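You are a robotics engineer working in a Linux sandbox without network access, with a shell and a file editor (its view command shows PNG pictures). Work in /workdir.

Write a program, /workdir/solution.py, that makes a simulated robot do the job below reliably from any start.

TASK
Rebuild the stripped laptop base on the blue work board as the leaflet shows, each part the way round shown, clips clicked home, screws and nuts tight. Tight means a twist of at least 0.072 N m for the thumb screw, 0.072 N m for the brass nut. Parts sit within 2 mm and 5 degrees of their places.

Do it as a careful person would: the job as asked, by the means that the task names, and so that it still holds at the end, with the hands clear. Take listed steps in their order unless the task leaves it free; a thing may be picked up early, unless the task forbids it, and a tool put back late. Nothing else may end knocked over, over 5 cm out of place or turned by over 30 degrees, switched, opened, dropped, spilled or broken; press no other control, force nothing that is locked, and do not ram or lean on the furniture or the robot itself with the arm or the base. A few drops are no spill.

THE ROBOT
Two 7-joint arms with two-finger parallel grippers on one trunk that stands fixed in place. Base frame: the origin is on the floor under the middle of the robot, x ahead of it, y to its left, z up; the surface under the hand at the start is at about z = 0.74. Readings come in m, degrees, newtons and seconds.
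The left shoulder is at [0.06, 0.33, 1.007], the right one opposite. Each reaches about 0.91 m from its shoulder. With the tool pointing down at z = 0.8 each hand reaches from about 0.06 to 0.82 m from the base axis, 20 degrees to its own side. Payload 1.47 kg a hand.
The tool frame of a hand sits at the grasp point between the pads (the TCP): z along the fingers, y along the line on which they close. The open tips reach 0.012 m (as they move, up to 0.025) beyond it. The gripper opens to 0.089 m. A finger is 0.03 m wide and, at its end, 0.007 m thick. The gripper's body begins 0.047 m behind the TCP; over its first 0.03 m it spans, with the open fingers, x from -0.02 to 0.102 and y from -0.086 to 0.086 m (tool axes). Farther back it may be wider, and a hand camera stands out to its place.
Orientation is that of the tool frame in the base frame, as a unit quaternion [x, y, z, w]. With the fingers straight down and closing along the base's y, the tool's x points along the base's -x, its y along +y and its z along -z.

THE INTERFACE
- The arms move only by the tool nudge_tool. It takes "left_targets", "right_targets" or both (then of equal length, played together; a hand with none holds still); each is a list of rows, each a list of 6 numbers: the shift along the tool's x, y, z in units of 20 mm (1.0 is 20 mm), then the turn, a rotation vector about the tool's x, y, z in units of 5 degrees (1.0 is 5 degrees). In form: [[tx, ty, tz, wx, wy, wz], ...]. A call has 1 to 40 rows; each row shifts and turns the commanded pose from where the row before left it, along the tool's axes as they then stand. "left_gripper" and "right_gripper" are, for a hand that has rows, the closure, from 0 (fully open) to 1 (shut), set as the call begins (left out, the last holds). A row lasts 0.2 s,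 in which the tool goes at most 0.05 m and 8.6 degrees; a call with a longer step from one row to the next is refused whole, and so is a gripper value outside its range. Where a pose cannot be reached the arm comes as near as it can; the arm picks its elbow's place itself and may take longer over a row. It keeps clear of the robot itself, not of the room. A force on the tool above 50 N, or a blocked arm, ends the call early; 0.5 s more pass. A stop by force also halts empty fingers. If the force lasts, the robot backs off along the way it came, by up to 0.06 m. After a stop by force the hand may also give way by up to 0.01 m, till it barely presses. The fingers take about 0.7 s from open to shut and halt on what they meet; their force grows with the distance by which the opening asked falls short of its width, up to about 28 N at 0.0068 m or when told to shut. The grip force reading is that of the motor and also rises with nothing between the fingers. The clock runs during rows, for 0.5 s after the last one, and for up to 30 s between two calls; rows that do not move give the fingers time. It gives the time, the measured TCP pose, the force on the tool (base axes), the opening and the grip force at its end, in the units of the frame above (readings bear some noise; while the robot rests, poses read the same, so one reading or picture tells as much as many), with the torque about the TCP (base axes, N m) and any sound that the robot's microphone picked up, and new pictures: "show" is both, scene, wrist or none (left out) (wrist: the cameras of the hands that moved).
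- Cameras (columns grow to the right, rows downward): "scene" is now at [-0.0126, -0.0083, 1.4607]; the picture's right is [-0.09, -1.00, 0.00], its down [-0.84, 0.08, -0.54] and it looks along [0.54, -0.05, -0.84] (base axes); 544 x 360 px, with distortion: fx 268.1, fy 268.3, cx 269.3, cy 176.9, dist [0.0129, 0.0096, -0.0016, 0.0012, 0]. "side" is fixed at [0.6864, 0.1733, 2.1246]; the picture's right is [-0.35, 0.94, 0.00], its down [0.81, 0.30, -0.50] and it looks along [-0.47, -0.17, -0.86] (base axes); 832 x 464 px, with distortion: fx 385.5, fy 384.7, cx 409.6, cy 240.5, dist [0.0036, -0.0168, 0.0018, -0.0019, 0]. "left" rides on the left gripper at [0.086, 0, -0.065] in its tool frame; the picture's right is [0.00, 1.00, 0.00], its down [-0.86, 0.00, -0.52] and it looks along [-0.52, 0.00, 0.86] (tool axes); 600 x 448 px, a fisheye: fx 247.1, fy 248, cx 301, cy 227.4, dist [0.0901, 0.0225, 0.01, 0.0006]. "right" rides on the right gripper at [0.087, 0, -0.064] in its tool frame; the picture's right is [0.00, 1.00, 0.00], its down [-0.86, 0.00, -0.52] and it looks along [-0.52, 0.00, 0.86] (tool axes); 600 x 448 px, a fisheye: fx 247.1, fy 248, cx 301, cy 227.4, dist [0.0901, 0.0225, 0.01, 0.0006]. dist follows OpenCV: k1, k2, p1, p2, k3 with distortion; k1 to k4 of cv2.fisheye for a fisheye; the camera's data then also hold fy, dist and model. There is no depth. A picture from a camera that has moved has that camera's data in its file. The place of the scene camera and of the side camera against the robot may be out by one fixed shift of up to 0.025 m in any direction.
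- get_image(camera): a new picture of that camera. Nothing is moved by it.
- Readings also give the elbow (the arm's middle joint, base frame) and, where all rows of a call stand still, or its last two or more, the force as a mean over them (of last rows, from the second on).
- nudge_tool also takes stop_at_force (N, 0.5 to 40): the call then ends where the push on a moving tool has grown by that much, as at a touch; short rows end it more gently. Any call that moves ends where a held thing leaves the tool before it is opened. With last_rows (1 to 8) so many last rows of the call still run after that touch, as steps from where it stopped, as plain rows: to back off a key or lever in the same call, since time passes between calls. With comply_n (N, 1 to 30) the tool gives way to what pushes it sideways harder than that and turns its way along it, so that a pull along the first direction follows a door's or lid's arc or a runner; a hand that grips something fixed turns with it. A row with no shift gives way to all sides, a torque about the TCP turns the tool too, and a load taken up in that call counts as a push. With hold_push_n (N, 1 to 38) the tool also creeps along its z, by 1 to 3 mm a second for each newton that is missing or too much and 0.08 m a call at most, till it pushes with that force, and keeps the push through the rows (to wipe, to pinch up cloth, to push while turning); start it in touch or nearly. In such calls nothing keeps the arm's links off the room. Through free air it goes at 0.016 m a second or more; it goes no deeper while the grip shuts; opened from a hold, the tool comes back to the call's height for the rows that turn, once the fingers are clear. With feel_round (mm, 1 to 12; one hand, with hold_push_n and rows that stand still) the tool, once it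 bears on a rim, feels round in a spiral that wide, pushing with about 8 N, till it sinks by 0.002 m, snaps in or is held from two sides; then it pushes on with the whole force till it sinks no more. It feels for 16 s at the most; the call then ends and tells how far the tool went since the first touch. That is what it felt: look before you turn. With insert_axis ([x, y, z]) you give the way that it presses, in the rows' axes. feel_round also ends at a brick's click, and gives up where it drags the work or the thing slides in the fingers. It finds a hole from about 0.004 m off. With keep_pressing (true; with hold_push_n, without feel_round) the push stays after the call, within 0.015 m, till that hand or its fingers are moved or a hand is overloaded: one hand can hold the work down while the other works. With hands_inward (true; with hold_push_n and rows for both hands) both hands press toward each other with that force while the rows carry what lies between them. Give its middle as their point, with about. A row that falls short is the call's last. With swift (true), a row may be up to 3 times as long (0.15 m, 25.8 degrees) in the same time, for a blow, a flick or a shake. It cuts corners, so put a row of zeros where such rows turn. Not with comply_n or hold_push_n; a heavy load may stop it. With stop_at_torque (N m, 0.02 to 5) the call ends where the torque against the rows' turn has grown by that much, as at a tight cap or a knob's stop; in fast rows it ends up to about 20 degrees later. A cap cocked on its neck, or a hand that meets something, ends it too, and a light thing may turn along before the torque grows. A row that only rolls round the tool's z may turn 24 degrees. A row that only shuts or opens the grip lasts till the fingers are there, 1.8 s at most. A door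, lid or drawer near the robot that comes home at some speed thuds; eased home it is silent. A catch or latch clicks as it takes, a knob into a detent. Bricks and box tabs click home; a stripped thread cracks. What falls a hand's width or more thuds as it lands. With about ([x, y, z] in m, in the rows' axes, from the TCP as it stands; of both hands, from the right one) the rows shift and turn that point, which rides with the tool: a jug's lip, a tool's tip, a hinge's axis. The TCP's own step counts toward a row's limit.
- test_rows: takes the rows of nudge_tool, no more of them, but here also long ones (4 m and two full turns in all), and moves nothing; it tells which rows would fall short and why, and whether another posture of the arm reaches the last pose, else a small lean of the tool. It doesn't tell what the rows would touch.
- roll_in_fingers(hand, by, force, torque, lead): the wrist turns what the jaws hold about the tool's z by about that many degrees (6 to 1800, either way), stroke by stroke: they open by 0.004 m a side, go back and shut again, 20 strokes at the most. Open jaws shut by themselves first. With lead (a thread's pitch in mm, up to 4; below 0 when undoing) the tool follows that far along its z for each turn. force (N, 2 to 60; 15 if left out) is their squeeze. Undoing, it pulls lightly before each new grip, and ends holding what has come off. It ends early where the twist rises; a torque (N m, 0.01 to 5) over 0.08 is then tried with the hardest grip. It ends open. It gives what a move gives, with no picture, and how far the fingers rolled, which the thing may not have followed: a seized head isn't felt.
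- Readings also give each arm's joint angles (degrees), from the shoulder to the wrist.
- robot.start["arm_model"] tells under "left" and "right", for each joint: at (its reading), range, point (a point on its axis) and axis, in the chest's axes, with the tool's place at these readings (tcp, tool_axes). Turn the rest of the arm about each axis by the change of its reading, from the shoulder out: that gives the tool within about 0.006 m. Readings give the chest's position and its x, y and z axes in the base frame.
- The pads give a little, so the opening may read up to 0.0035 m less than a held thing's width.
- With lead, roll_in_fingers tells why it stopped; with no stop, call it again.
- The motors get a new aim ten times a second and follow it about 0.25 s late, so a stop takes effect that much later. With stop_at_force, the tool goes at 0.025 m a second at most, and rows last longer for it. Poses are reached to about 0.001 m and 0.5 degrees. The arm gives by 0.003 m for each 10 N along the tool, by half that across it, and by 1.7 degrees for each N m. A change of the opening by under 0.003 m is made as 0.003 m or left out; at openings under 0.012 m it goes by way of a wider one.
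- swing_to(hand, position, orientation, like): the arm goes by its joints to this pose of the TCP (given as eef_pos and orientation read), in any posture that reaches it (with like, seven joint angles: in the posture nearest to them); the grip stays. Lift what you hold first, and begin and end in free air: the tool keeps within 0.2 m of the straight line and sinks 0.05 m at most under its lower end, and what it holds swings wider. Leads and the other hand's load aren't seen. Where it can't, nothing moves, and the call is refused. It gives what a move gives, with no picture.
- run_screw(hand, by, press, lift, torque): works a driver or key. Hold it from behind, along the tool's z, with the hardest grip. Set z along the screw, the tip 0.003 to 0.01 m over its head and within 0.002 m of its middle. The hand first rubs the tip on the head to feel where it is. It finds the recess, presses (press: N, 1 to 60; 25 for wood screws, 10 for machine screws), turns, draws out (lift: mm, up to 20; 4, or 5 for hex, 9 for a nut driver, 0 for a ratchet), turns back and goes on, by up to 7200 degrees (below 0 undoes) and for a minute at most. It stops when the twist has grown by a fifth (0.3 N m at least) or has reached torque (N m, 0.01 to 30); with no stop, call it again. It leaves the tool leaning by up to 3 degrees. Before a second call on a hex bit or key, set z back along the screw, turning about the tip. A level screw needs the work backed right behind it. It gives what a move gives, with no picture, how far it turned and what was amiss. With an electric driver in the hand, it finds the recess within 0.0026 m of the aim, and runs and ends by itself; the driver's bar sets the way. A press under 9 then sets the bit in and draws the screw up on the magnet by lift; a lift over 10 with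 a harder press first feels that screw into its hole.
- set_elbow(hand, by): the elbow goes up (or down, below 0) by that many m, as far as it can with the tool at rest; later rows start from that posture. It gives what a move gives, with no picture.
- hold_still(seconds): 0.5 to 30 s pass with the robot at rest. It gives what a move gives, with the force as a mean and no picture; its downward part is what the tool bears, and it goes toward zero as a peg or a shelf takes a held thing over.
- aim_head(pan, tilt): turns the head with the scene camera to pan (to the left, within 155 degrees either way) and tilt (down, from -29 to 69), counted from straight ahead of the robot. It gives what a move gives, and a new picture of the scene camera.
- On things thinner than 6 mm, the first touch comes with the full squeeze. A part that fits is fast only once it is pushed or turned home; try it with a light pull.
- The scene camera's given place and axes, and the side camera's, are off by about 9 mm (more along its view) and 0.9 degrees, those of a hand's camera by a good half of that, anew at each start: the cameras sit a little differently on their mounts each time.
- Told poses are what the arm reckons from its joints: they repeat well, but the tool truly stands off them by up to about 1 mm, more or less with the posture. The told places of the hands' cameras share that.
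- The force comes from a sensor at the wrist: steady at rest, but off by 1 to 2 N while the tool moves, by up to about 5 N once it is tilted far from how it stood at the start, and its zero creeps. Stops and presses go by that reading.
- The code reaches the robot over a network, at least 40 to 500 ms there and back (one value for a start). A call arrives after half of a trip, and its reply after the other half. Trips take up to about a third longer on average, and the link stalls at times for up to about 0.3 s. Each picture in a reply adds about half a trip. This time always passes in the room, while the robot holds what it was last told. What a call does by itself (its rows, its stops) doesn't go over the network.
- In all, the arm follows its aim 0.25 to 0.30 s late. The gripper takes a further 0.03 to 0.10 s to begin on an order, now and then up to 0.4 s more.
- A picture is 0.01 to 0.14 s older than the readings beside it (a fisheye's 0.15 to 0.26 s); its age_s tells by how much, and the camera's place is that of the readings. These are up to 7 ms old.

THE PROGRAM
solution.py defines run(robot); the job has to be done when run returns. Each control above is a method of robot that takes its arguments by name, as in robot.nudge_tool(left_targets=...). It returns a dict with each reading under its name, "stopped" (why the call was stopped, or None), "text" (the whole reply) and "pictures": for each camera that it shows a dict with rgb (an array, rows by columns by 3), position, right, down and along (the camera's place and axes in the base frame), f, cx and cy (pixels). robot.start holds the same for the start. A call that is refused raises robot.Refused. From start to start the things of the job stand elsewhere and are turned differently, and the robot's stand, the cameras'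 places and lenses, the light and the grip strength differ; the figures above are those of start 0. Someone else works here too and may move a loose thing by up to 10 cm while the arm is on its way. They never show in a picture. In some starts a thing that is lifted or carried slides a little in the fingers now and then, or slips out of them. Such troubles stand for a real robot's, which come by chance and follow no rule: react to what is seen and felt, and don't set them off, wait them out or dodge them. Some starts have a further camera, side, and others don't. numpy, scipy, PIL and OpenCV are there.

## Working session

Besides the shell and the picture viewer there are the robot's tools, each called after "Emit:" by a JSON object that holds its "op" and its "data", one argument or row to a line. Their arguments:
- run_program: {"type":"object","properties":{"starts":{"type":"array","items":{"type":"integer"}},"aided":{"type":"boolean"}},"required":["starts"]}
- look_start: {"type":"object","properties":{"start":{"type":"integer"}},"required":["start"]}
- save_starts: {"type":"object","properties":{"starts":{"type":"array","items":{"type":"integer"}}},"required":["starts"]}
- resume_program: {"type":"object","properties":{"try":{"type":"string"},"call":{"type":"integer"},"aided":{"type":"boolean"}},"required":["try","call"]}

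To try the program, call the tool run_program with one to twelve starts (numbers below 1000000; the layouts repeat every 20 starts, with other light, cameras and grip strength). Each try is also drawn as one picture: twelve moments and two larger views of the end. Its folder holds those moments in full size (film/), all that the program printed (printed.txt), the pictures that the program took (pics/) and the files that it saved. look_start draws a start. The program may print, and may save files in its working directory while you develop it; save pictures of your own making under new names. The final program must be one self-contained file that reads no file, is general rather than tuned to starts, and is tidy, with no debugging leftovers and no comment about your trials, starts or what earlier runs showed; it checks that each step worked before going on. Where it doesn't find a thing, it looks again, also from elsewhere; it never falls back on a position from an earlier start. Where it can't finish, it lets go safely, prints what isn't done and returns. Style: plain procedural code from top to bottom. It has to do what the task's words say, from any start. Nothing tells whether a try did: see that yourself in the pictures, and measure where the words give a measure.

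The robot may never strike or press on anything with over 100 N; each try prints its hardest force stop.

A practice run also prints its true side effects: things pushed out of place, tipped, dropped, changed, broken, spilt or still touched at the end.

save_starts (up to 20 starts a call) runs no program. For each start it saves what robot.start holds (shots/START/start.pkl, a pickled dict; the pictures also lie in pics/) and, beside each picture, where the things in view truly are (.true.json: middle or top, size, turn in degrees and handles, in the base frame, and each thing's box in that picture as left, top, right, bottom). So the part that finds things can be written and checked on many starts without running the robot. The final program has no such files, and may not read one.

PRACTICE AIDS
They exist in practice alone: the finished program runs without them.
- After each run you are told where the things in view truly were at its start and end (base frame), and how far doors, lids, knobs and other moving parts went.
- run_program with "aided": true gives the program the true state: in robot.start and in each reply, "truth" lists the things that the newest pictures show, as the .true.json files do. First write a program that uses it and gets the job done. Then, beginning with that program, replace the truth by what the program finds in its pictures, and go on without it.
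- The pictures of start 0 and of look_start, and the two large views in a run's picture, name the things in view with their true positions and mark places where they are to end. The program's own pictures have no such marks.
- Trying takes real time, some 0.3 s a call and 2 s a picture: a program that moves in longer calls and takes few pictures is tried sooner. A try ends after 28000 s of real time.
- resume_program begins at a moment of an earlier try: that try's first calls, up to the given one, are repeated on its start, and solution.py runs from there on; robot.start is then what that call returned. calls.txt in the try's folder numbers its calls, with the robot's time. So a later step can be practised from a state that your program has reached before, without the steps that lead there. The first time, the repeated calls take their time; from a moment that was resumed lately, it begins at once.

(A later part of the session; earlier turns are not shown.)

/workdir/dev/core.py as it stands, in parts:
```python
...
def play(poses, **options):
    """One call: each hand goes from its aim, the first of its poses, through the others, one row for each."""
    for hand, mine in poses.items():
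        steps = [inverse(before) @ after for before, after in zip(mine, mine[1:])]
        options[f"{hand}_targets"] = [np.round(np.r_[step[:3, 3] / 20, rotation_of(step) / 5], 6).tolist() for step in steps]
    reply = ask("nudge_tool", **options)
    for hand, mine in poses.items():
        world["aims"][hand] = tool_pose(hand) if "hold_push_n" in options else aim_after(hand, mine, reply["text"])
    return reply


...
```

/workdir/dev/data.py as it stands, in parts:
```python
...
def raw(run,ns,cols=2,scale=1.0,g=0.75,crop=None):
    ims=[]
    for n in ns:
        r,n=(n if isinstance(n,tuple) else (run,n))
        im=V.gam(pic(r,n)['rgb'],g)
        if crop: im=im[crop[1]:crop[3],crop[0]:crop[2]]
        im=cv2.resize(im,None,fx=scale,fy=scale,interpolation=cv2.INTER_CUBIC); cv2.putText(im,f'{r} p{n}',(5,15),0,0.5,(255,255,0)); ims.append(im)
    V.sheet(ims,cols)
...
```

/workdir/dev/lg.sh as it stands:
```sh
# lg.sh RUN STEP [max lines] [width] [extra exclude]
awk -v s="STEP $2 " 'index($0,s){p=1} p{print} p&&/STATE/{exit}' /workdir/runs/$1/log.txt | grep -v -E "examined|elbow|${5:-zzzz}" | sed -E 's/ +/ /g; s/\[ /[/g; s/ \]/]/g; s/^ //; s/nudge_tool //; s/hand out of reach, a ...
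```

```bash
cd /workdir/dev; sh lg.sh 015_start123 10 200 170 | head -120
```

```text
21 p007 36.1 STEP 10 processor
24 p008 45.2 plan left put [[-0. 0. 23.83] r[127.3 -127.3 0.]] 44 0.22 0.88
26 p009 48.9 plan left put [[0. 0. 23.83] r[127.3 -127.3 0.]] 44 0.13 0.83
28 p009 53.0 down -0.25 [-0.48 0.21 0.25] 44.10 [-0.1 -0.3 0.]
30 p009 56.0 shut [[0.58 -0.21 -0.05] r[0.1 0.1 -0.1]] 34.90 [-0.4 -0.8 0.1] 27.1
31 p010 56.0 in hand [-0.1 -0.27 -0.23] [-0.02 0.15 -0.22]
35 p011 63.1 !! stopped in row 5 (left hand): the held thing left the tool; 
35 p011 63.1 LOST processor [[582.37 29.42 775.42] r[-0. 0.1 0.]] 27.30
37 p012 67.6 plan left hand over [[-0. -17. -21.13] r[-0. -0. -90.]] 44.00 2.46 0.47
39 p013 72.3 moved? 0.21
41 p014 75.4 plan left hand over [[0. 17. -22.43] r[0. 0. -90.]] 44.00 1.85 0.65
43 p015 77.9 plan left hand over [[-17. 0. -22.43] r[-0. -0. 180.]] 44.00 45.54 0.58
45 p016 84.2 plan left hand over [[17. 0. -22.43] r[0. -0. 180.]] 44.00 53.78 0.44
47 p017 88.7 plan left hand over [[17. 0. -22.43] r[-0. -0. 180.]] 44.00 53.30 0.45
49 p017 95.0 down 6.45 [-0.22 0.47 -6.45] 44.10 [-0.2 -0.6 0.4]
53 p018 108.6 plan right hand over [[-0. -17. -22.43] r[-0. 0. -90.]] 44.00 57.59 0.66
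55 p019 112.9 plan right hand over [[-0. -17. -22.43] r[-0. 0. -90.]] 44.00 45.82 0.47
57 p019 118.3 down 7.26 [-0.01 -0.46 -7.26] 44.10 [0.2 0. 0.]
60 p020 125.0 plan right hand over [[-0. -17. -22.43] r[-0. 0. -90.]] 41.00 53.69 0.67
62 p021 129.2 plan right hand over [[-17. -0. -22.43] r[0. 0. 180.]] 44.00 60.06 0.60
64 p021 135.0 down 9.74 [0.49 -0.1 -9.74] 44.10 [0.1 0.1 0.2]
74 p025 151.8 found processor [[613.63 47.2 765.49] r[-21.4 0.2 0.1]] 4.59
74 p025 151.8 found processor [[574.94 134.19 745.32] r[126.2 -127.2 -16.3]] 1.51
76 p026 156.0 plan left put [[0. 0. 23.83] r[127.3 127.3 -0.]] 41 2.95 0.82
78 p027 158.8 plan left put [[-0. 0. 23.83] r[127.3 127.3 0.]] 41 2.87 0.83
80 p027 163.0 down 1.60 [-1.06 0.68 -1.6] 41.60 [-0.2 -0.8 2.7]
81 p027 164.4 !! stopped in row 1 (left hand): the held thing left the tool; 
82 p027 165.7 shut [[0.33 -0.38 1.] r[0. 0. -0.3]] 26.90 [-0.1 -0.9 1.6] 0.0
86 p028 170.9 plan left move [[-0. -15. 23.83] r[127.3 127.3 0.]] 44.00 33.22 0.67
88 p029 174.3 plan left move [[-15. -0. 25.13] r[-180. -0. -0.]] 44.00 32.34 0.86
90 p030 180.5 plan left move [[-15. -0. 25.13] r[-180. -0. -0.]] 44.00 31.26 0.79
92 p030 185.2 down 0.97 [1.36 0.48 -0.97] 43.70 [-0.1 -0.3 0.1]
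94 p030 187.9 !! stopped in row 1 (left hand): the held thing left the tool; 
94 p030 187.9 shut [[-1.14 -0.82 2.38] r[-0. -0.1 -0.1]] 27.30 [0.1 -1.2 1.8] 0.1
97 p030 192.8 !! left OOR: row 1 (row 1: the arm is stretched; short by 0.012 m and 0.0 degrees)
97 p030 192.8 UNWIND 1 [[64.77 -9.2 -5.52] r[-23. -15.2 -88.1]] [22.9 75.2 -15.4 21.6 28.1 105.1 20.6]
98 p030 194.1 !! left OOR: row 1 (row 1: the arm is stretched; short by 0.011 m and 0.0 degrees)
101 p031 199.9 plan left put [[-0. -0. 23.83] r[127.3 -127.3 -0.]] 44 70.95 0.52
103 p032 203.4 plan left move [[-0. -0. 25.13] r[-180. -0. -0.]] 38.50 39.58 0.52
104 p032 208.5 !! left OOR: row 12 (row 12: the arm is stretched; short by 0.003 m and 8.0 degrees)
104 p032 208.5 UNWIND 1 [[-5.04 0.39 -2.88] r[5. 2.4 14.4]] [20.6 77.2 5.9 18.5 3. 103.6 6.]
105 p032 209.7 !! left OOR: row 1 (row 1: the arm is stretched; short by 0.01 m and 0.0 degrees)
107 p032 213.6 !! left OOR: row 4 (row 4: the arm is stretched; short by 0.003 m and 3.0 degrees)
108 p033 213.6 plan left move [[-0. -0. 25.13] r[-180. 0. -0.]] 44.00 29.48 0.84
112 p033 222.7 drag -0.30 [15.59 9. 0.] [1.1 -1.5 3.]
113 p033 224.7 dragged [15.63 8.73 -2.8] [-0.3 -0.7 0.5]
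116 p034 228.6 plan left put [[-0. 0. 23.83] r[127.3 127.3 -0.]] 44 37.52 0.63
118 p035 234.1 plan left move [[-0. -0. 25.13] r[-180. -0. -0.]] 44.00 30.32 0.80
119 p035 238.8 !! left OOR: row 13 (row 13: the arm is stretched; short by 0.002 m and 7.0 degrees)
119 p035 238.8 UNWIND 1 [[-3.53 -0.39 -2.73] r[-2.1 2.7 -7.8]] [18. 76.9 10.5 19.9 3.2 102.5 28.9]
120 p035 240.2 !! left OOR: row 1 (row 1: the arm is stretched; short by 0.011 m and 0.0 degrees)
122 p035 244.7 !! left OOR: row 4 (row 4: the arm is stretched; short by 0.004 m and 5.0 degrees)
123 p036 244.7 plan left move [[-0. -0. 25.13] r[-180. 0. -0.]] 44.00 29.27 0.81
124 p036 248.2 !! left OOR: row 1 (row 1: the arm is stretched; short by 0.007 m and 3.0 degrees)
124 p036 248.2 UNWIND 1 [[-3.58 -0.79 -4.85] r[0.6 2.9 -1.2]] [19.3 77.7 7.2 17.6 4.4 103.6 22.]
125 p036 250.0 !! left OOR: row 1 (row 1: the arm is stretched; short by 0.011 m and 0.0 degrees)
127 p036 254.6 !! left OOR: row 4 (row 4: the arm is stretched; short by 0.003 m and 3.0 degrees)
128 p037 254.6 plan left move [[-0. -0. 25.13] r[-180. 0. -0.]] 44.00 29.21 0.83
130 p037 260.0 down 1.14 [0.8 0.87 -1.14] 43.70 [0. -1. 1.1]
132 p037 263.3 shut [[-0.2 -0.63 0.25] r[0. 0.1 0.1]] 34.90 [-0.1 -0.9 0.1] 27.3
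133 p038 263.3 in hand [-0.81 0.06 -0.03] [-0.32 0.26 0.24]
134 p038 265.3 !! left OOR: row 3 (row 3: the arm is stretched; short by 0.004 m and 0.0 degrees)
136 p038 270.6 laid [0.35 0.36 0.51] [-0.5 -0.6 -0.1]
141 p039 281.6 plan right put [[-0. 0. 25.1] r[127.3 -127.3 -0.]] 44 1.30 0.84
143 p040 284.4 plan right put [[-0. -0. 24.99] r[-127.3 127.3 0.]] 44 1.22 0.90
145 p040 288.4 down -0.16 [0.08 -0.39 0.16] 44.10 [0.4 0. -0.3]
146 p040 290.3 !! stopped in row 1 (right hand): the held thing left the tool; 
147 p040 291.5 shut [[-0.27 1.3 2.83] r[-0.7 -0.1 -0.1]] 27.30 [0.6 0.3 2.3] 0.0
151 p041 296.4 plan right put [[-0. 0. 25.29] r[127.3 -127.3 -0.]] 44 8.29 0.85
153 p042 299.1 plan right put [[-0. 0. 24.78] r[-127.3 127.3 -0.]] 44 8.22 0.88
155 p042 303.3 down -0.26 [-0.02 -0.08 0.26] 43.70 [0.2 0.1 0.]
156 p042 305.1 !! stopped in row 1 (right hand): the held thing left the tool; 
157 p042 306.3 shut [[-0.35 1.2 2.93] r[-0.3 -0. -0.3]] 26.90 [-0.2 0. 3.] 0.1
161 p043 311.2 plan right put [[-0. 0. 24.8] r[127.3 -127.3 -0.]] 44 15.28 0.86
163 p044 314.0 plan right put [[-0. 0. 24.85] r[-127.3 127.3 0.]] 44 15.21 0.81
167 p044 321.8 drag 0.02 [-8.49 -8.49 0.] [1.3 0.1 1.3]
168 p044 323.6 dragged [-7.02 -5.88 1.5] [2.3 2.7 5.]
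170 p044 327.5 UNWIND 1 [[0.98 3.08 4.21] r[-0.8 -0.1 0.3]] [27.4 25.9 4.2 111.3 -2.6 43.7 85.4]
174 p045 331.8 plan right put [[-0. 0. 24.93] r[-127.3 127.3 -0.]] 44 1.28 0.85
176 p046 334.6 plan right put [[-0. -0. 24.94] r[-127.3 127.3 0.]] 44 1.21 0.82
178 p046 338.8 down 0.23 [-0.35 -0.05 -0.23] 44.10 [0.2 0.2 -0.2]
179 p046 340.9 !! stopped in row 1 (right hand): the held thing left the tool; 
180 p046 342.1 shut [[0.01 1.33 2.82] r[-0.5 0. 0.]] 27.30 [-0.3 -0.2 2.1] 0.1
184 p047 347.0 plan right put [[-0. 0. 25.01] r[-127.3 127.3 -0.]] 44 8.29 0.83
186 p048 349.8 plan right put [[-0. -0. 25.04] r[-127.3 127.3 -0.]] 44 8.21 0.90
188 p048 354.4 down -0.07 [0.23 -0.29 0.07] 43.70 [0.4 0.1 -0.2]
190 p048 357.4 shut [[-0.11 0.14 0.63] r[-0.1 -0.1 0.1]] 34.90 [2.3 0.3 2.1] 26.9
191 p049 357.4 in hand [-0.88 -0.15 0.2] [-0.34 -0.06 0.03]
193 p049 362.3 !! stopped in row 12 (right hand): the held thing left the tool; 
193 p049 362.3 LOST processor [[582.26 78.43 779.74] r[-0.2 0.1 0.2]] 26.90
196 p050 373.6 plan left move [[-0. -0. 25.13] r[-127.3 -127.3 -0.]] 44.00 27.78 0.88
198 p051 376.5 plan left move [[-0. -0. 25.13] r[-127.3 -127.3 -0.]] 44.00 27.53 0.66
200 p051 380.6 down 0.72 [0.25 0.37 -0.72] 44.30 [-0.6 -0.7 0.]
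202 p051 383.6 shut [[0.03 -0.14 0.52] r[-0.2 -0.2 -0.1]] 34.90 [-0.5 -0.6 0.1] 27.7
203 p052 383.6 in hand [-0.07 0.13 -0.11] [-0.21 -2.9 0.16]
206 p052 391.5 !! stopped in row 6 (left hand): the held thing left the tool; 
206 p052 391.5 laid [0.52 -0.1 1.84] [-0.8 0.3 1.8]
210 p053 396.6 plan left put [[-0. 0. 24.67] r[127.3 127.3 0.]] 44 2.00 0.91
212 p054 399.3 plan left put [[-0. 0. 25.31] r[-127.3 -127.3 -0.]] 44 1.94 0.81
214 p054 403.4 down 0.04 [0.12 0.31 -0.04] 44.10 [-0.5 -0.5 0.4]
216 p054 406.2 !! stopped in row 1 (left hand): the held thing left the tool; 
216 p054 406.2 shut [[-0.19 -1.02 3.14] r[0.3 -0. 0.]] 26.90 [-1.1 0.3 1.6] 0.1
220 p055 411.1 plan left put [[-0. -0. 24.52] r[-127.3 -127.3 -0.]] 44 9.15 0.89
222 p056 413.8 plan left put [[-0. 0. 24.37] r[-127.3 -127.3 -0.]] 44 9.09 0.81
224 p056 417.8 down -0.16 [-0.25 0.03 0.16] 44.10 [-0.1 -0.3 -0.1]
225 p056 419.7 !! stopped in row 1 (left hand): the held thing left the tool; 
226 p056 420.9 shut [[-0.11 -0.08 2.94] r[0.3 -0. 0.1]] 26.90 [-0.8 -0.2 2.3] 0.0
230 p057 425.8 plan left put [[-0. 0. 24.7] r[-127.3 -127.3 -0.]] 44 16.25 0.90
232 p058 428.5 plan left put [[-0. 0. 24.82] r[-127.3 -127.3 -0.]] 44 16.18 0.79
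236 p058 436.6 drag -0.10 [-6. -10.39 0.] [-0.4 -1.8 2.4]
237 p058 438.2 dragged [-3.2 -8.56 1.5] [1.4 1.7 4.9]
241 p059 450.8 plan right put [[-0. 0. 25.] r[127.3 127.3 -0.]] 44 1.13 0.86
243 p060 453.5 plan right put [[-0. 0. 24.68] r[127.3 127.3 0.]] 44 1.10 0.83
245 p060 457.5 down 0.24 [-0.04 0.46 -0.24] 44.30 [0. 0.3 -0.1]
247 p060 460.3 shut [[0.03 -0.46 0.75] r[-0.1 -0.1 -0.]] 34.90 [0.5 0.3 2.6] 27.2
248 p061 460.3 in hand [-0.84 0.13 0.33] [-0.19 1.49 0.12]
253 p063 468.1 host mainboard [-0.37 0.36 0.22] [-0.08 -0.04 0.05] 0.53
254 p063 471.8 touch [[0.22 0.07 1.68] r[0.1 0.2 0.1]] [0.3 0.6 0.4] [-0.07 0.04 0.] 34.90
259 p065 477.2 host mainboard [1.13 -0.24 -0.19] [0.04 -0.03 0.14] 0.55
259 p065 477.2 CHECK processor [[0.11 -0.31 0.22] r[2.1 0.2 -0.3]] 0.76 5.48 TRUE [-7. -91. 13.] yaw -90.0 tilt 0
```

```bash
cd /workdir/dev; f(){ grep -v -E "examined|elbow" ../runs/$1/log.txt | awk -v a="$2" -v b="$3" '$1>=a && $1<=b' | sed -E 's/ +/ /g; s/\[ /[/g; s/ \]/]/g; s/^ //; s/nudge_tool //; s/hand out of reach, approached as far as the arm can/OOR/; s/the commanded pose is.*//' | cut -c1-${4:-140}; }; cat > rg.sh <<'EOF'
# rg.sh RUN FROM TO [width] [exclude]
grep -v -E "examined|elbow|${5:-zzzz}" /workdir/runs/$1/log.txt | awk -v a="$2" -v b="$3" '$1>=a && $1<=b' | sed -E 's/ +/ /g; s/\[ /[/g; s/ \]/]/g; s/^ //; s/nudge_tool //; s/hand out of reach, approached as far as the arm can/OOR/; s/the commanded pose is.*//; s/stopped in row [0-9]+ \((left|right) hand\): //; s/\.0\b//g; s/127\.[0-9]/127/g' | cut -c1-${4:-140}
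EOF
sh rg.sh 015_start124 21 130 130
```

```text
21 p007 34.7 host base [0.08 0.19 0.29] [0.07 0.04 -0.] 0.68
21 p007 34.7 CHECK mainboard [[0.06 0.34 -0.21] r[-0.1 0. -0.]] 0.55 3.24 TRUE [-18. -58. 15.] yaw -90 tilt 0
21 p007 34.7 STATE 7 real 96
21 p007 34.7 FLIP processor
23 p008 39 plan right put [[0. 0. 23.83] r[-127 -127 0.]] 44 0.25 0.86
25 p009 41.6 plan right put [[0. 0. 23.83] r[127 127 0.]] 44 0.18 0.78
26 p009 43.8 flip plan hand over [[-0. -17. -21.13] r[-0. -0. -90.]] 0.11
28 p009 47.2 down -0.19 [0.24 -0.12 0.19] 44.10 [0.2 0.2 0.]
30 p009 49.9 shut [[-0.34 -0.48 -0.18] r[0. 0.2 0.]] 35.10 [0.1 0. 0.3] 26.8
31 p010 49.9 in hand [-0.29 0.24 -0.25] [-0.16 1.83 0.19]
35 p011 58.8 offered [0.59 -0.26 -0.65] 0.88 [[-45.26 0.66 -30.97] r[-0.4 0.1 0.]]
37 p012 60.6 offered [0.61 -0.07 -0.74] 0.71 [[0.06 0.53 -21.59] r[0.1 0.4 -0.]]
39 p012 63.7 down -0.61 [1.2 -0.01 0.61] 42.90 [0. 0.8 0.]
41 p012 66.4 shut [[-1.2 0.11 -0.3] r[-0.1 0.2 -0.1]] 35.10 [0. 1.8 0.] 27.6
42 p013 66.4 in hand [0.14 -0.21 -0.45] [-0.14 1.22 0.11]
50 p013 86.5 laid [0.23 0.13 2.08] [0.2 0. 0.4]
52 p013 89.3 STATE flip10 real 277
52 p013 89.3 STEP 10 processor
55 p014 97.2 plan right hand over [[0. 17. -21.74] r[0. -0. -90.]] 44.00 0.16 0.96
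57 p015 99.6 plan right hand over [[-0. 17. -21.55] r[0. 0. -90.]] 44.00 0.10 0.79
59 p015 103.4 down -0.25 [-0.47 0.15 0.25] 44.10 [0.2 0.2 0.1]
60 p015 105.4 !! the held thing left the tool; 
61 p015 106.7 shut [[-0.79 -1.64 3.05] r[0.1 -0.2 0.]] 26.90 [-1.2 0. 5.9] 0.1
65 p016 111.6 plan right hand over [[-0. -17. -21.73] r[0. 0. -90.]] 44.00 0.20 0.93
67 p017 114.1 plan right hand over [[-0. -17. -21.63] r[-0. -0. -90.]] 44.00 0.10 0.88
69 p017 117.7 down 0.25 [-0.15 -0.11 -0.25] 44.10 [0.3 0.1 0.]
71 p017 120.5 shut [[-0.59 -0.08 0.75] r[-0. 0.1 0.]] 34.70 [1.3 -0.6 3.2] 26.4
72 p018 120.5 in hand [-0.34 0.08 -0.15] [-0.02 2.02 -0.15]
75 p018 127 !! heard: thud | the held thing left the tool; 
76 p019 127 offered [0. 0.2 0.3] 0.00 [[-11.15 21.35 -391.] r[26.1 -71.5 -19.5]]
78 p020 131.2 offered [-2.43 3.45 1.08] 0.06 [[2.34 3.13 -22.11] r[0.3 0. -0.1]]
81 p020 138.5 LOST processor [[429.18 10.61 919.63] r[-89.9 0. 0.3]] 26.90
81 p020 138.5 LOST processor [[429.18 10.61 919.63] r[-89.9 0. 0.3]] 26.90
92 p025 156.7 found processor [[295.49 59.05 757.23] r[-170.4 30.9 23.3]] 4.84
92 p025 156.7 found processor [[456.61 -58.59 763.6] r[-125.3 124.4 4.1]] 2.17
94 p026 161.2 plan left hand over [[-0. 17. -22.43] r[0. 0. -90.]] 44.00 14.94 0.95
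96 p027 165.8 plan left hand over [[-0. 17. -22.43] r[0. 0. -90.]] 44.00 6.54 0.88
98 p027 169.7 down 0.33 [-0.03 -0.19 -0.33] 44.10 [-0.3 0.6 -0.3]
100 p027 172.4 shut [[-0.09 0.05 0.48] r[0. 0.2 -0.]] 27.30 [-0.4 0.5 0.] 0.1
104 p028 177.6 plan left move [[0. -12. -21.13] r[0. 0. -90.]] 44.00 31.12 0.67
106 p029 180.7 plan left hand over [[0. 17. -22.43] r[0. 0. -90.]] 44.00 39.68 0.81
108 p030 185.1 plan left hand over [[0. 17. -22.43] r[0. 0. -90.]] 44.00 39.10 0.88
112 p030 194 drag -3.60 [-4.66 -17.39 0.] [0. 0.5 0.4]
113 p030 195.9 dragged [-5.03 -17.71 -1.5] [-0.6 0.8 1.6]
116 p031 202.7 plan left hand over [[-0. 17. -22.43] r[-0. 0. -90.]] 44.00 43.30 0.84
118 p032 206.3 plan left hand over [[-0. 17. -22.43] r[-0. 0. -90.]] 38.50 32.85 0.75
120 p032 211 down 0.21 [0.59 0.1 -0.21] 38.60 [-0.3 0.2 1.]
122 p032 213.2 shut [[-0.71 -0. 1.54] r[-0. -0.1 0.]] 23.80 [-0.8 -0.7 3.4] 1.5
127 p033 226.4 plan right hand over [[-0. 17. -22.43] r[0. -0. 90.]] 44.00 41.11 0.95
129 p034 231.7 plan right hand over [[-0. 17. -22.43] r[0. -0. 90.]] 44.00 39.31 0.97
```

```bash
cd /workdir/dev; cat data.py | head -80
```

```text
import sys,glob,pickle,time,json,re; sys.path.insert(0,'/workdir/dev')
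import core
from core import *
import view as V
np.set_printoptions(precision=2,suppress=True,linewidth=170)
O={0:(0,0),1:(-50,100),11:(-50,100),2:(100,50),3:(100,200),4:(-50,150),5:(50,150),8:(50,150),12:(50,150),6:(0,200),18:(0,200),7:(100,150),9:(50,50),10:(100,100),15:(100,100),17:(100,100),13:(-50,0),14:(50,100),16:(100,0),19:(0,50)}
def true_base(s): return shift(490+O[s%20][0],-80+O[s%20][1],751)
def begin(start):
    world.clear(); world.update(readings=dict(start),mounts={},rays={},aims={},failed=[],upset=False,snapped=False)
def load(run,pat='v*.pkl'):
    out=[]
    for f in sorted(glob.glob(f'/workdir/runs/{run}/{pat}')):
        p,r=pickle.load(open(f,'rb')); world['readings'].update(r); n=f.split('/')[-1][:-4]
        v=make_view(n.split('_')[-1],p); v['name']=n; v['rgb']=p['rgb']; out.append(v)
    return out
def overlay(view,items,c,size,N=300,g=0.75):
    p=dict(view,rgb=view['picture'].astype(np.uint8),position=view['pose'][:3,3]/1000,right=view['pose'][:3,0],down=view['pose'][:3,1],along=view['pose'][:3,2])
    c=np.array(c)/1000; size/=1000
    im=V.fv(p,c,size,size/N,g); o,ex,ey,n=V.facing(p,c,size,size/N); d=c-p['position']; d/=np.linalg.norm(d)
    for solids,pose in items:
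        pts=carry(pose,outline(solids,pose,view)[0])/1000
        r=pts-p['position']; q=p['position']+r*((c-p['position'])@d/(r@d))[:,None]-o
        for u,v in zip(q@ex/(ex@ex),q@ey/(ey@ey)):
            if 0<=u<n-1 and 0<=v<n-1: im[int(v+.5),int(u+.5)]=(255,0,255)
    return im
NAMES={'laptop speaker':'speaker','red port card':'port card','orange switch card':'switch card','laptop mainboard':'mainboard','socket processor':'processor','laptop heat sink':'heat sink','laptop fan':'fan','power jack':'jack','small drive':'drive','thumb screw':'screw','brass nut':'nut','laptop memory':'memory','radio card':'radio card','clock cell':'cell','long battery':'battery'}
def truth(s):
    out=[]
    for f in glob.glob(f'/workdir/shots/{s%20}/pics/*.true.json'):
        for t in json.load(open(f))['things']:
            n=[v for k,v in NAMES.items() if k in t['name'] or t['name'].endswith(v)]
            if n and not any(o[0]==n[0] and math.dist(o[1],np.array(t['centre'])*1000)<3 for o in out): out.append((n[0],np.array(t['centre'])*1000,t.get('yaw'),t.get('tilt')))
    return out
def box_middle(name,pose):
    c=corners_of(SHAPES[name]); return carry(pose,(c.min(0)+c.max(0))/2)
def survey008(s):
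    M=pickle.load(open('/workdir/dev/mounts008.pkl','rb')); run=f'008_start{s}'; begin(pickle.load(open(f'/workdir/runs/{run}/start.pkl','rb')))
    for h in HANDS: world['mounts'][h]=M[s,h][0]
    return load(run),M[s,'left'][1]
def pic(run,n):
    k=pickle.load(open(f'/workdir/runs/{run}/p{n:03d}.pkl','rb')); rgb=cv2.imdecode(k['png'],1)
    v=dict(k,picture=rgb.astype(np.float32),rgb=rgb,name=f'p{n}'); v['tones']=tones_of(v['picture'])
    world.setdefault('rays',{})
    if v['camera'] not in world['rays']: world['rays'][v['camera']]=lines_of_sight(v)
    return v
def raw(run,ns,cols=2,scale=1.0,g=0.75,crop=None):
    ims=[]
    for n in ns:
        r,n=(n if isinstance(n,tuple) else (run,n))
        im=V.gam(pic(r,n)['rgb'],g)
        if crop: im=im[crop[1]:crop[3],crop[0]:crop[2]]
        im=cv2.resize(im,None,fx=scale,fy=scale,interpolation=cv2.INTER_CUBIC); cv2.putText(im,f'{r} p{n}',(5,15),0,0.5,(255,255,0)); ims.append(im)
    V.sheet(ims,cols)
def setw(run,v):
    st=pickle.load(open(f'/workdir/runs/{run}/state_stock.pkl','rb'))
    world.update(board=st['board'],things=list(v['things'] or st['things']),mounts=st['mounts'],readings={'arm_model':st['arm_model']})
    world['base']=[t for t in world['things'] if t['name']=='base'][0]
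def logl(run): return open(f'/workdir/runs/{run}/log.txt').read().splitlines()
def wire(v,items,c,size,N=420,g=0.6):
    p=dict(v,rgb=v['picture'].astype(np.uint8),position=v['pose'][:3,3]/1000,right=v['pose'][:3,0],down=v['pose'][:3,1],along=v['pose'][:3,2])
    c=np.array(c)/1000; size/=1000
    im=V.fv(p,c,size,size/N,g).copy(); o,ex,ey,n=V.facing(p,c,size,size/N); d=c-p['position']; d/=np.linalg.norm(d)
    for solids,pose,col in items:
        for s in solids:
            for e in s['edges']:
                if not e[4]: continue
                r=carry(pose,np.array([e[0],e[1]]))/1000-p['position']
                if (r@d).min()<0.01: continue
                q=p['position']+r*((c-p['position'])@d/(r@d))[:,None]-o
                uv=np.c_[q@ex/(ex@ex),q@ey/(ey@ey)]
                cv2.line(im,tuple((uv[0]*16).astype(int)),tuple((uv[1]*16).astype(int)),col,1,cv2.LINE_AA,4)
    return im
```

```bash
cd /workdir/dev; python -c "
from data import *
raw('015_start124',[12,15,18,27,32],cols=3,scale=0.8,crop=(50,0,550,448))
raw('015_start124',[12,15,18,27,32,('015_start123',13)],cols=3,scale=0.8,crop=(50,0,550,448))"
```

```text
(no output)
```

View /tmp/a.png

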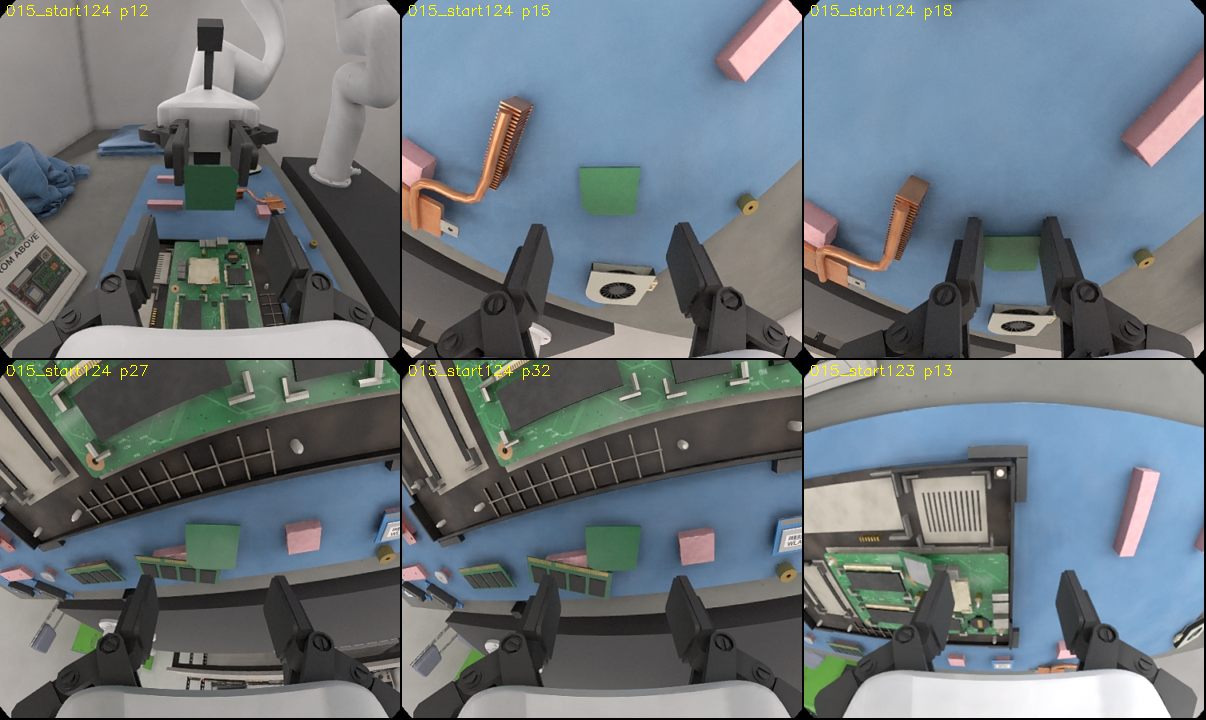

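```bash
cd /workdir/dev; grep -E "STEP|DROPPED|LOST|FAILED|STATE" ../runs/015_start128/log.txt | cut -c1-100; sh rg.sh 015_start128 0 999 130 " plan | in hand| host " | awk '/STEP 4/{p=1} p{print} /FAILED/{exit}' | head -70
```

```text
   2 p000    5.0 STEP 0 fan
  13 p003   22.5 DROPPED fan [  18.15 -103.76   20.49]
  13 p003   22.5 LOST fan [[558.11 -33.26 771.53] r[-0.1 -0.2  0.2]] 63.90
  45 p015   68.3 STATE 0 real 159
  45 p015   68.3 STEP 1 speaker
  57 p018   90.5 DROPPED speaker [-90.11 149.76  20.42]
  57 p018   90.5 LOST speaker [[449.29 220.02 771.51] r[ -0.3  -0.2 179.9]] 24.00
 106 p032  202.4 STATE 1 real 596
 106 p032  202.4 STEP 2 speaker
 147 p041  279.2 DROPPED speaker [-94.28 -88.4   19.71]
 147 p041  279.2 LOST speaker [[445.76 -18.29 769.96] r[ 0.2 -0.1  6.2]] 24.00
 166 p048  307.2 STATE 2 real 889
 166 p048  307.2 STEP 3 drive
 178 p051  327.5 DROPPED drive [-61.62  94.62  20.62]
 178 p051  327.5 LOST drive [[478.22 165.55 771.53] r[-0.1 -0.1 -0.1]] 62.40
 203 p059  365.9 STATE 3 real 1071
 203 p059  365.9 STEP 4 switch card
 214 p062  383.6 DROPPED switch card [29.01 54.08 19.27]
 214 p062  383.6 LOST switch card [[569.14 124.   769.92] r[ 0.  -0.1 -0. ]] 21.90
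 296 p101  510.8 STATE 4 real 1446
 296 p101  510.8 FAILED 4
 296 p101  510.8 STEP 5 port card
 307 p104  527.7 DROPPED port card [-72.81 152.16  18.58]
 307 p104  527.7 LOST port card [[467.27 222.03 769.49] r[ 0.5  0.1 -0.2]] 22.50
 341 p115  586.6 STATE 5 real 1749
 341 p115  586.6 STEP 6 jack
 373 p125  668.1 DROPPED jack [ 14.27 -12.23  13.82]
 373 p125  668.1 LOST jack [[554.39  57.69 764.14] r[ -0.2  -0.2 -72.8]] 22.50
 395 p132  704.8 STATE 6 real 2149
 395 p132  704.8 STEP 7 mainboard
 417 p139  740.9 STATE 7 real 2302
203 p059 365.9 STEP 4 switch card
204 p059 369.6 !! stops so far: 1, the hardest at 50 N
206 p060 371.8 !! stops so far: 1, the hardest at 50 N
208 p061 373.4 !! stops so far: 1, the hardest at 50 N
209 p061 375.1 !! stops so far: 1, the hardest at 50 N
209 p061 375.1 down -0.28 [-0.49 -0.4 0.28] 23.70 [0. 0.4 0.1]
210 p061 376.2 !! stops so far: 1, the hardest at 50 N
210 p061 376.2 shut [[0.49 0.4 -0.08] r[0.2 -0.2 -0.]] 14.10 [0.1 0.3 0.1] 18.4
212 p062 378 !! stops so far: 1, the hardest at 50 N
213 p062 381.9 !! stops so far: 1, the hardest at 50 N
214 p062 383.6 !! stops so far: 1, the hardest at 50 N
214 p062 383.6 DROPPED switch card [29.01 54.08 19.27]
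214 p062 383.6 LOST switch card [[569.14 124. 769.92] r[0. -0.1 -0.]] 21.90
215 p062 387.8 !! stops so far: 1, the hardest at 50 N
217 p063 390 !! stops so far: 1, the hardest at 50 N
219 p064 391.9 !! stops so far: 1, the hardest at 50 N
221 p065 393.9 !! stops so far: 1, the hardest at 50 N
223 p066 395.8 !! stops so far: 1, the hardest at 50 N
224 p067 395.8 found switch card [[555.64 161.45 754.51] r[-0.7 81.1 -14.1]] 1.35
225 p067 399.3 !! stops so far: 1, the hardest at 50 N
227 p068 401.2 !! stops so far: 1, the hardest at 50 N
229 p069 403.1 !! stops so far: 1, the hardest at 50 N
231 p070 405.1 !! stops so far: 1, the hardest at 50 N
233 p071 409.6 !! stops so far: 1, the hardest at 50 N
235 p072 411.6 !! stops so far: 1, the hardest at 50 N
237 p073 413.6 !! stops so far: 1, the hardest at 50 N
239 p074 415.5 !! stops so far: 1, the hardest at 50 N
241 p075 423.2 !! stops so far: 1, the hardest at 50 N
242 p075 427.2 !! stops so far: 1, the hardest at 50 N
244 p076 429.2 !! stops so far: 1, the hardest at 50 N
246 p077 431.1 !! stops so far: 1, the hardest at 50 N
248 p078 433.8 !! stops so far: 1, the hardest at 50 N
249 p079 433.8 found switch card [[709.04 -14.39 751.94] r[1. -9.5 -4.8]] 0.80
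250 p079 438.5 !! stops so far: 1, the hardest at 50 N
252 p080 440.6 !! stops so far: 1, the hardest at 50 N
254 p081 442.6 !! stops so far: 1, the hardest at 50 N
256 p082 444.5 !! stops so far: 1, the hardest at 50 N
258 p083 451.5 !! stops so far: 1, the hardest at 50 N
259 p083 453.6 !! stops so far: 1, the hardest at 50 N
261 p084 455.7 !! stops so far: 1, the hardest at 50 N
263 p085 457.6 !! stops so far: 1, the hardest at 50 N
265 p086 459.6 !! stops so far: 1, the hardest at 50 N
267 p087 464 !! stops so far: 1, the hardest at 50 N
269 p088 466.2 !! stops so far: 1, the hardest at 50 N
271 p089 468.1 !! stops so far: 1, the hardest at 50 N
273 p090 470 !! stops so far: 1, the hardest at 50 N
275 p091 475.1 !! stops so far: 1, the hardest at 50 N
276 p091 477.5 !! stops so far: 1, the hardest at 50 N
278 p092 479.4 !! stops so far: 1, the hardest at 50 N
280 p093 481.4 !! stops so far: 1, the hardest at 50 N
282 p094 483.2 !! stops so far: 1, the hardest at 50 N
284 p095 486.9 !! stops so far: 1, the hardest at 50 N
286 p096 488.8 !! stops so far: 1, the hardest at 50 N
288 p097 490.7 !! stops so far: 1, the hardest at 50 N
290 p098 492.6 !! stops so far: 1, the hardest at 50 N
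292 p099 501.7 !! stops so far: 1, the hardest at 50 N
293 p099 506.6 !! stops so far: 1, the hardest at 50 N
295 p100 510.8 !! stops so far: 1, the hardest at 50 N
296 p101 510.8 STATE 4 real 1446
296 p101 510.8 FAILED 4
```

```bash
cd /workdir/dev; sed -i 's/"examined|elbow|/"examined|elbow|!! .* stops so far: [0-9]+, the hardest at [0-9]+ N$|/' rg.sh; sh rg.sh 015_start128 57 106 170 " in hand| host "; grep -E "examined" ../runs/015_start128/log.txt | awk '$1>=214 && $1<=296' | cut -c1-200 | sed -E 's/ +/ /g'; python -c "
from data import *
raw('015_start128',[63,64,101,19,20,21],cols=3,scale=0.8,crop=(50,0,550,448))"
```

```text
57 p018 90.5 DROPPED speaker [-90.11 149.76 20.42]
57 p018 90.5 LOST speaker [[449.29 220.02 771.51] r[-0.3 -0.2 179.9]] 24.00
59 p019 94.5 plan left move [[-19.4 -0. -9.75] r[-127 -0. -127]] 79.00 33.19 0.58
61 p020 102.3 plan left move [[-13.1 -0. -9.75] r[-127 -0. -127]] 79.00 64.01 0.38
63 p020 110.9 down 5.23 [-1.61 0.55 -5.23] 78.90 [-0.1 -0.8 1.4]
66 p021 118.6 plan left move [[-25.95 -0. 6.6] r[-69.3 69.3 -69.3]] 22.25 65.95 0.86
68 p022 125.1 plan left move [[-25.95 -0. 6.6] r[-69.3 69.3 -69.3]] 19.25 65.70 0.80
72 p022 137 drag -3.90 [-12.42 46.36 0.] [0.5 -0.4 0.2]
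73 p022 138.1 !! stops so far: 1, the hardest at 50 N | the force on the tool passed its limit at 50 N (the readings are from after the stop); 
73 p022 138.1 dragged [0.88 2.4 0.87] [0.7 -0.3 0.8]
76 p023 145.5 plan left move [[-15.1 -0. -9.75] r[-127 -0. -127]] 79.00 29.50 0.75
78 p024 150.7 plan left move [[-15.1 -0. -9.75] r[-127 -0. -127]] 79.00 29.48 0.38
80 p024 156.2 down 0.02 [-0.31 0.18 -0.02] 79.50 [0.3 -0.7 0.4]
81 p024 157.5 shut [[0.33 -0.29 0.1] r[-0.2 -0.1 0.2]] 69.90 [0. -1. 0.9] 21.1
85 p025 167.6 laid [-0.57 -0.16 -0.05] [0.3 -0.2 0.2]
89 p026 175.9 plan left put [[-0. 0. 30.99] r[-127 127 0.]] 25 0.56 0.89
91 p027 178.9 plan left put [[0. 0. 30.99] r[127 -127 -0.]] 25 0.48 0.81
93 p027 183.3 down -0.51 [0.27 -0.27 0.51] 24.90 [0.4 -0.3 0.2]
94 p027 184.9 shut [[0.72 -0.06 -0.41] r[0. -0.2 0.]] 15.90 [0.5 -0.2 0.3] 18.9
101 p030 197.4 touch [[-0.01 0.02 0.62] r[0.2 0.4 -0.2]] [0. 0.2 1.9] [0.03 0.06 -0.01] 15.90
106 p032 202.4 CHECK speaker [[0.09 0.27 -0.4] r[0.2 0.1 -0.]] 0.81 3.67 TRUE [-90. 100. 6.] yaw 90 tilt 0
106 p032 202.4 STATE 1 real 596
106 p032 202.4 STEP 2 speaker
 216 p063 387.8 examined switch card 1 -2.05 0.14 [[569.53 123.32 754.85] r[-0.4 -1.1 -2.7]] level -2.07 [[569.45 123.27 754.81] r[ 0. -0. -2.2]] []
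 294 p100 506.6 examined switch card 1 1.06 0.42 [[556.27 163.49 754.55] r[ 9. 78.8 -8.4]] level 1.17 [[554.93 163.95 754.69] r[ 8.7 89.7 -8.7]] []
 296 p101 510.8 examined switch card 1 -0.77 0.19 [[720.43 -25.65 758.43] r[ 24.1 95.1 -21. ]] level -0.74 [[720.69 -25.68 758.33] r[ 22.7 87.9 -22.7]] []
```

View /tmp/a.png

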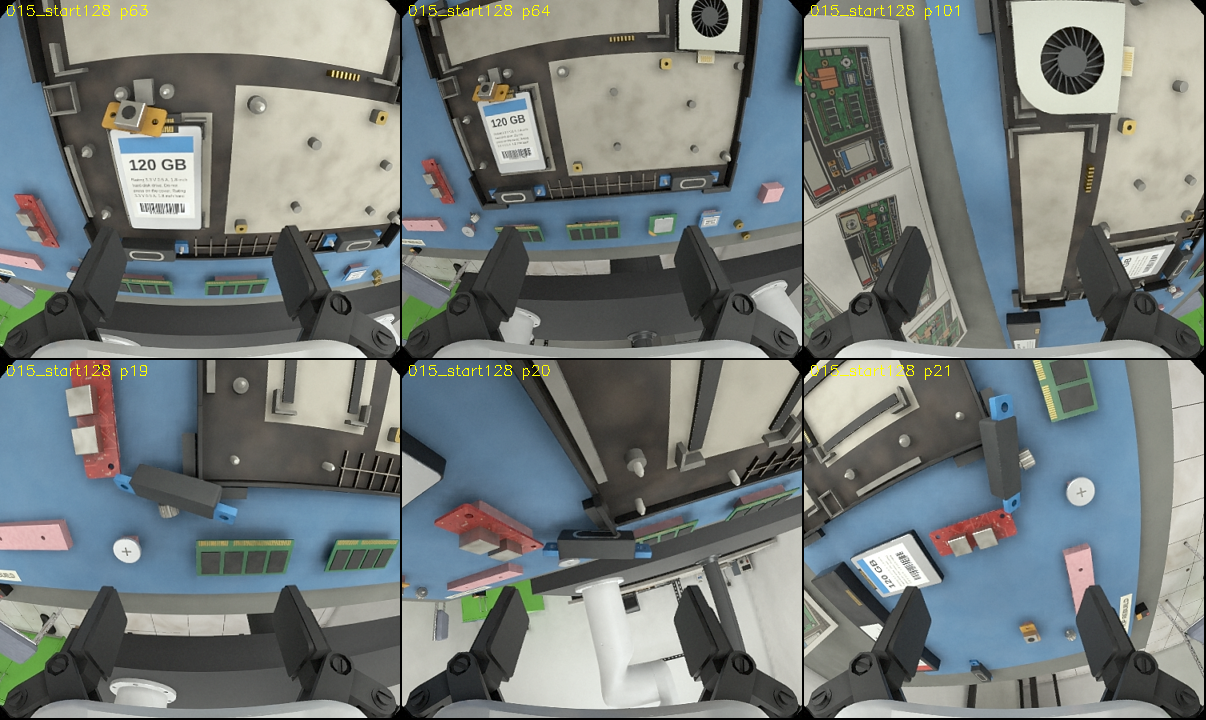

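```bash
cd /workdir/dev; for s in 129 132 133 134 135 136; do echo == $s; grep -E "DROPPED|LOST|FAILED|STATE|FLIP" ../runs/015_start$s/log.txt | awk '/DROPPED/{d=$1; print $1,$2,"DROP",$5,$6,$7,$8,$9; next} /LOST/{if($1!=d)print $1,$2,"NATURAL",$5,$6,$7,$8,$9; next} {print $1,$2,$4,$5,$6,$7}' | tr '\n' ';'; echo; done
```

```text
== 129
23 p007 STATE 0 real 120;43 p014 STATE 1 real 216;66 p021 STATE 3 real 367;86 p028 STATE 7 real 483;98 p031 DROP processor [ -39.7 -125.98 29.3;143 p046 STATE 10 real 810;154 p049 DROP memory [-101.46 20.48 19.08] ;192 p060 STATE 14 real 1133;203 p063 DROP memory [-45.38 29.18 23.52] ;278 p084 STATE 15 real 1770;291 p087 DROP cell [-74.93 -76.05 22.46] ;
== 132
24 p007 STATE 0 real 96;44 p014 STATE 2 real 195;66 p021 STATE 3 real 309;86 p028 STATE 7 real 414;113 p034 DROP screw [-17.61 -32.73 43.3 ];
== 133
24 p007 STATE 3 real 80;44 p014 STATE 1 real 173;64 p021 STATE 7 real 273;76 p024 DROP cell [-115.11 110.29 20.25] ;123 p035 DROP cell [ -49.53 -167.23 27.77];153 p044 STATE 16 real 907;165 p047 DROP radio card [-101.13 -83.86 24.63];272 p091 STATE 17 real 1410;272 p091 FAILED 17  ;284 p094 DROP memory [-11.83 29.69 22.71] ;295 p097 DROP memory [-11.16 28.79 24.08] ;317 p104 STATE 14 real 1732;331 p107 DROP processor [-110.68 -101.36 19.96] ;438 p129 DROP processor [ 9.33 134.34 18.15];469 p137 NATURAL processor [[ 432.26 -171.53 775.03];
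== 134
26 p007 STATE 3 real 204;46 p014 STATE 7 real 311;73 p020 DROP screw [ 68.31 -95.63 23.75];230 p048 STATE 9 real 1709;
== 135
24 p007 STATE 0 real 116;47 p014 STATE 3 real 266;58 p017 DROP switch card [ 34.39 134.19;69 p020 DROP switch card [ 28.96 145.97;90 p027 STATE 4 real 562;101 p030 DROP port card [-72.93 152.59 18.65];114 p034 DROP port card [-74.92 133.9 22.9;135 p042 STATE 5 real 801;146 p045 DROP jack [ 36.14 188.25 14.26];262 p087 DROP jack [-13.41 138.65 21.06] ;283 p094 STATE 6 real 2224;382 p139 DROP speaker [-89.17 150. 19.51] ;
== 136
21 p007 STATE 7 real 88;21 p007 FLIP radio card ;55 p013 STATE flip17 real 343;83 p019 NATURAL radio card [[504.19 156.31 787.72];111 p028 STATE 17 real 771;111 p028 FLIP memory  ;141 p034 STATE flip14 real 970;152 p037 NATURAL memory [[ 597.03 -150.59 777.53];176 p043 NATURAL memory [[597.91 -49.44 773.57] r[;
```

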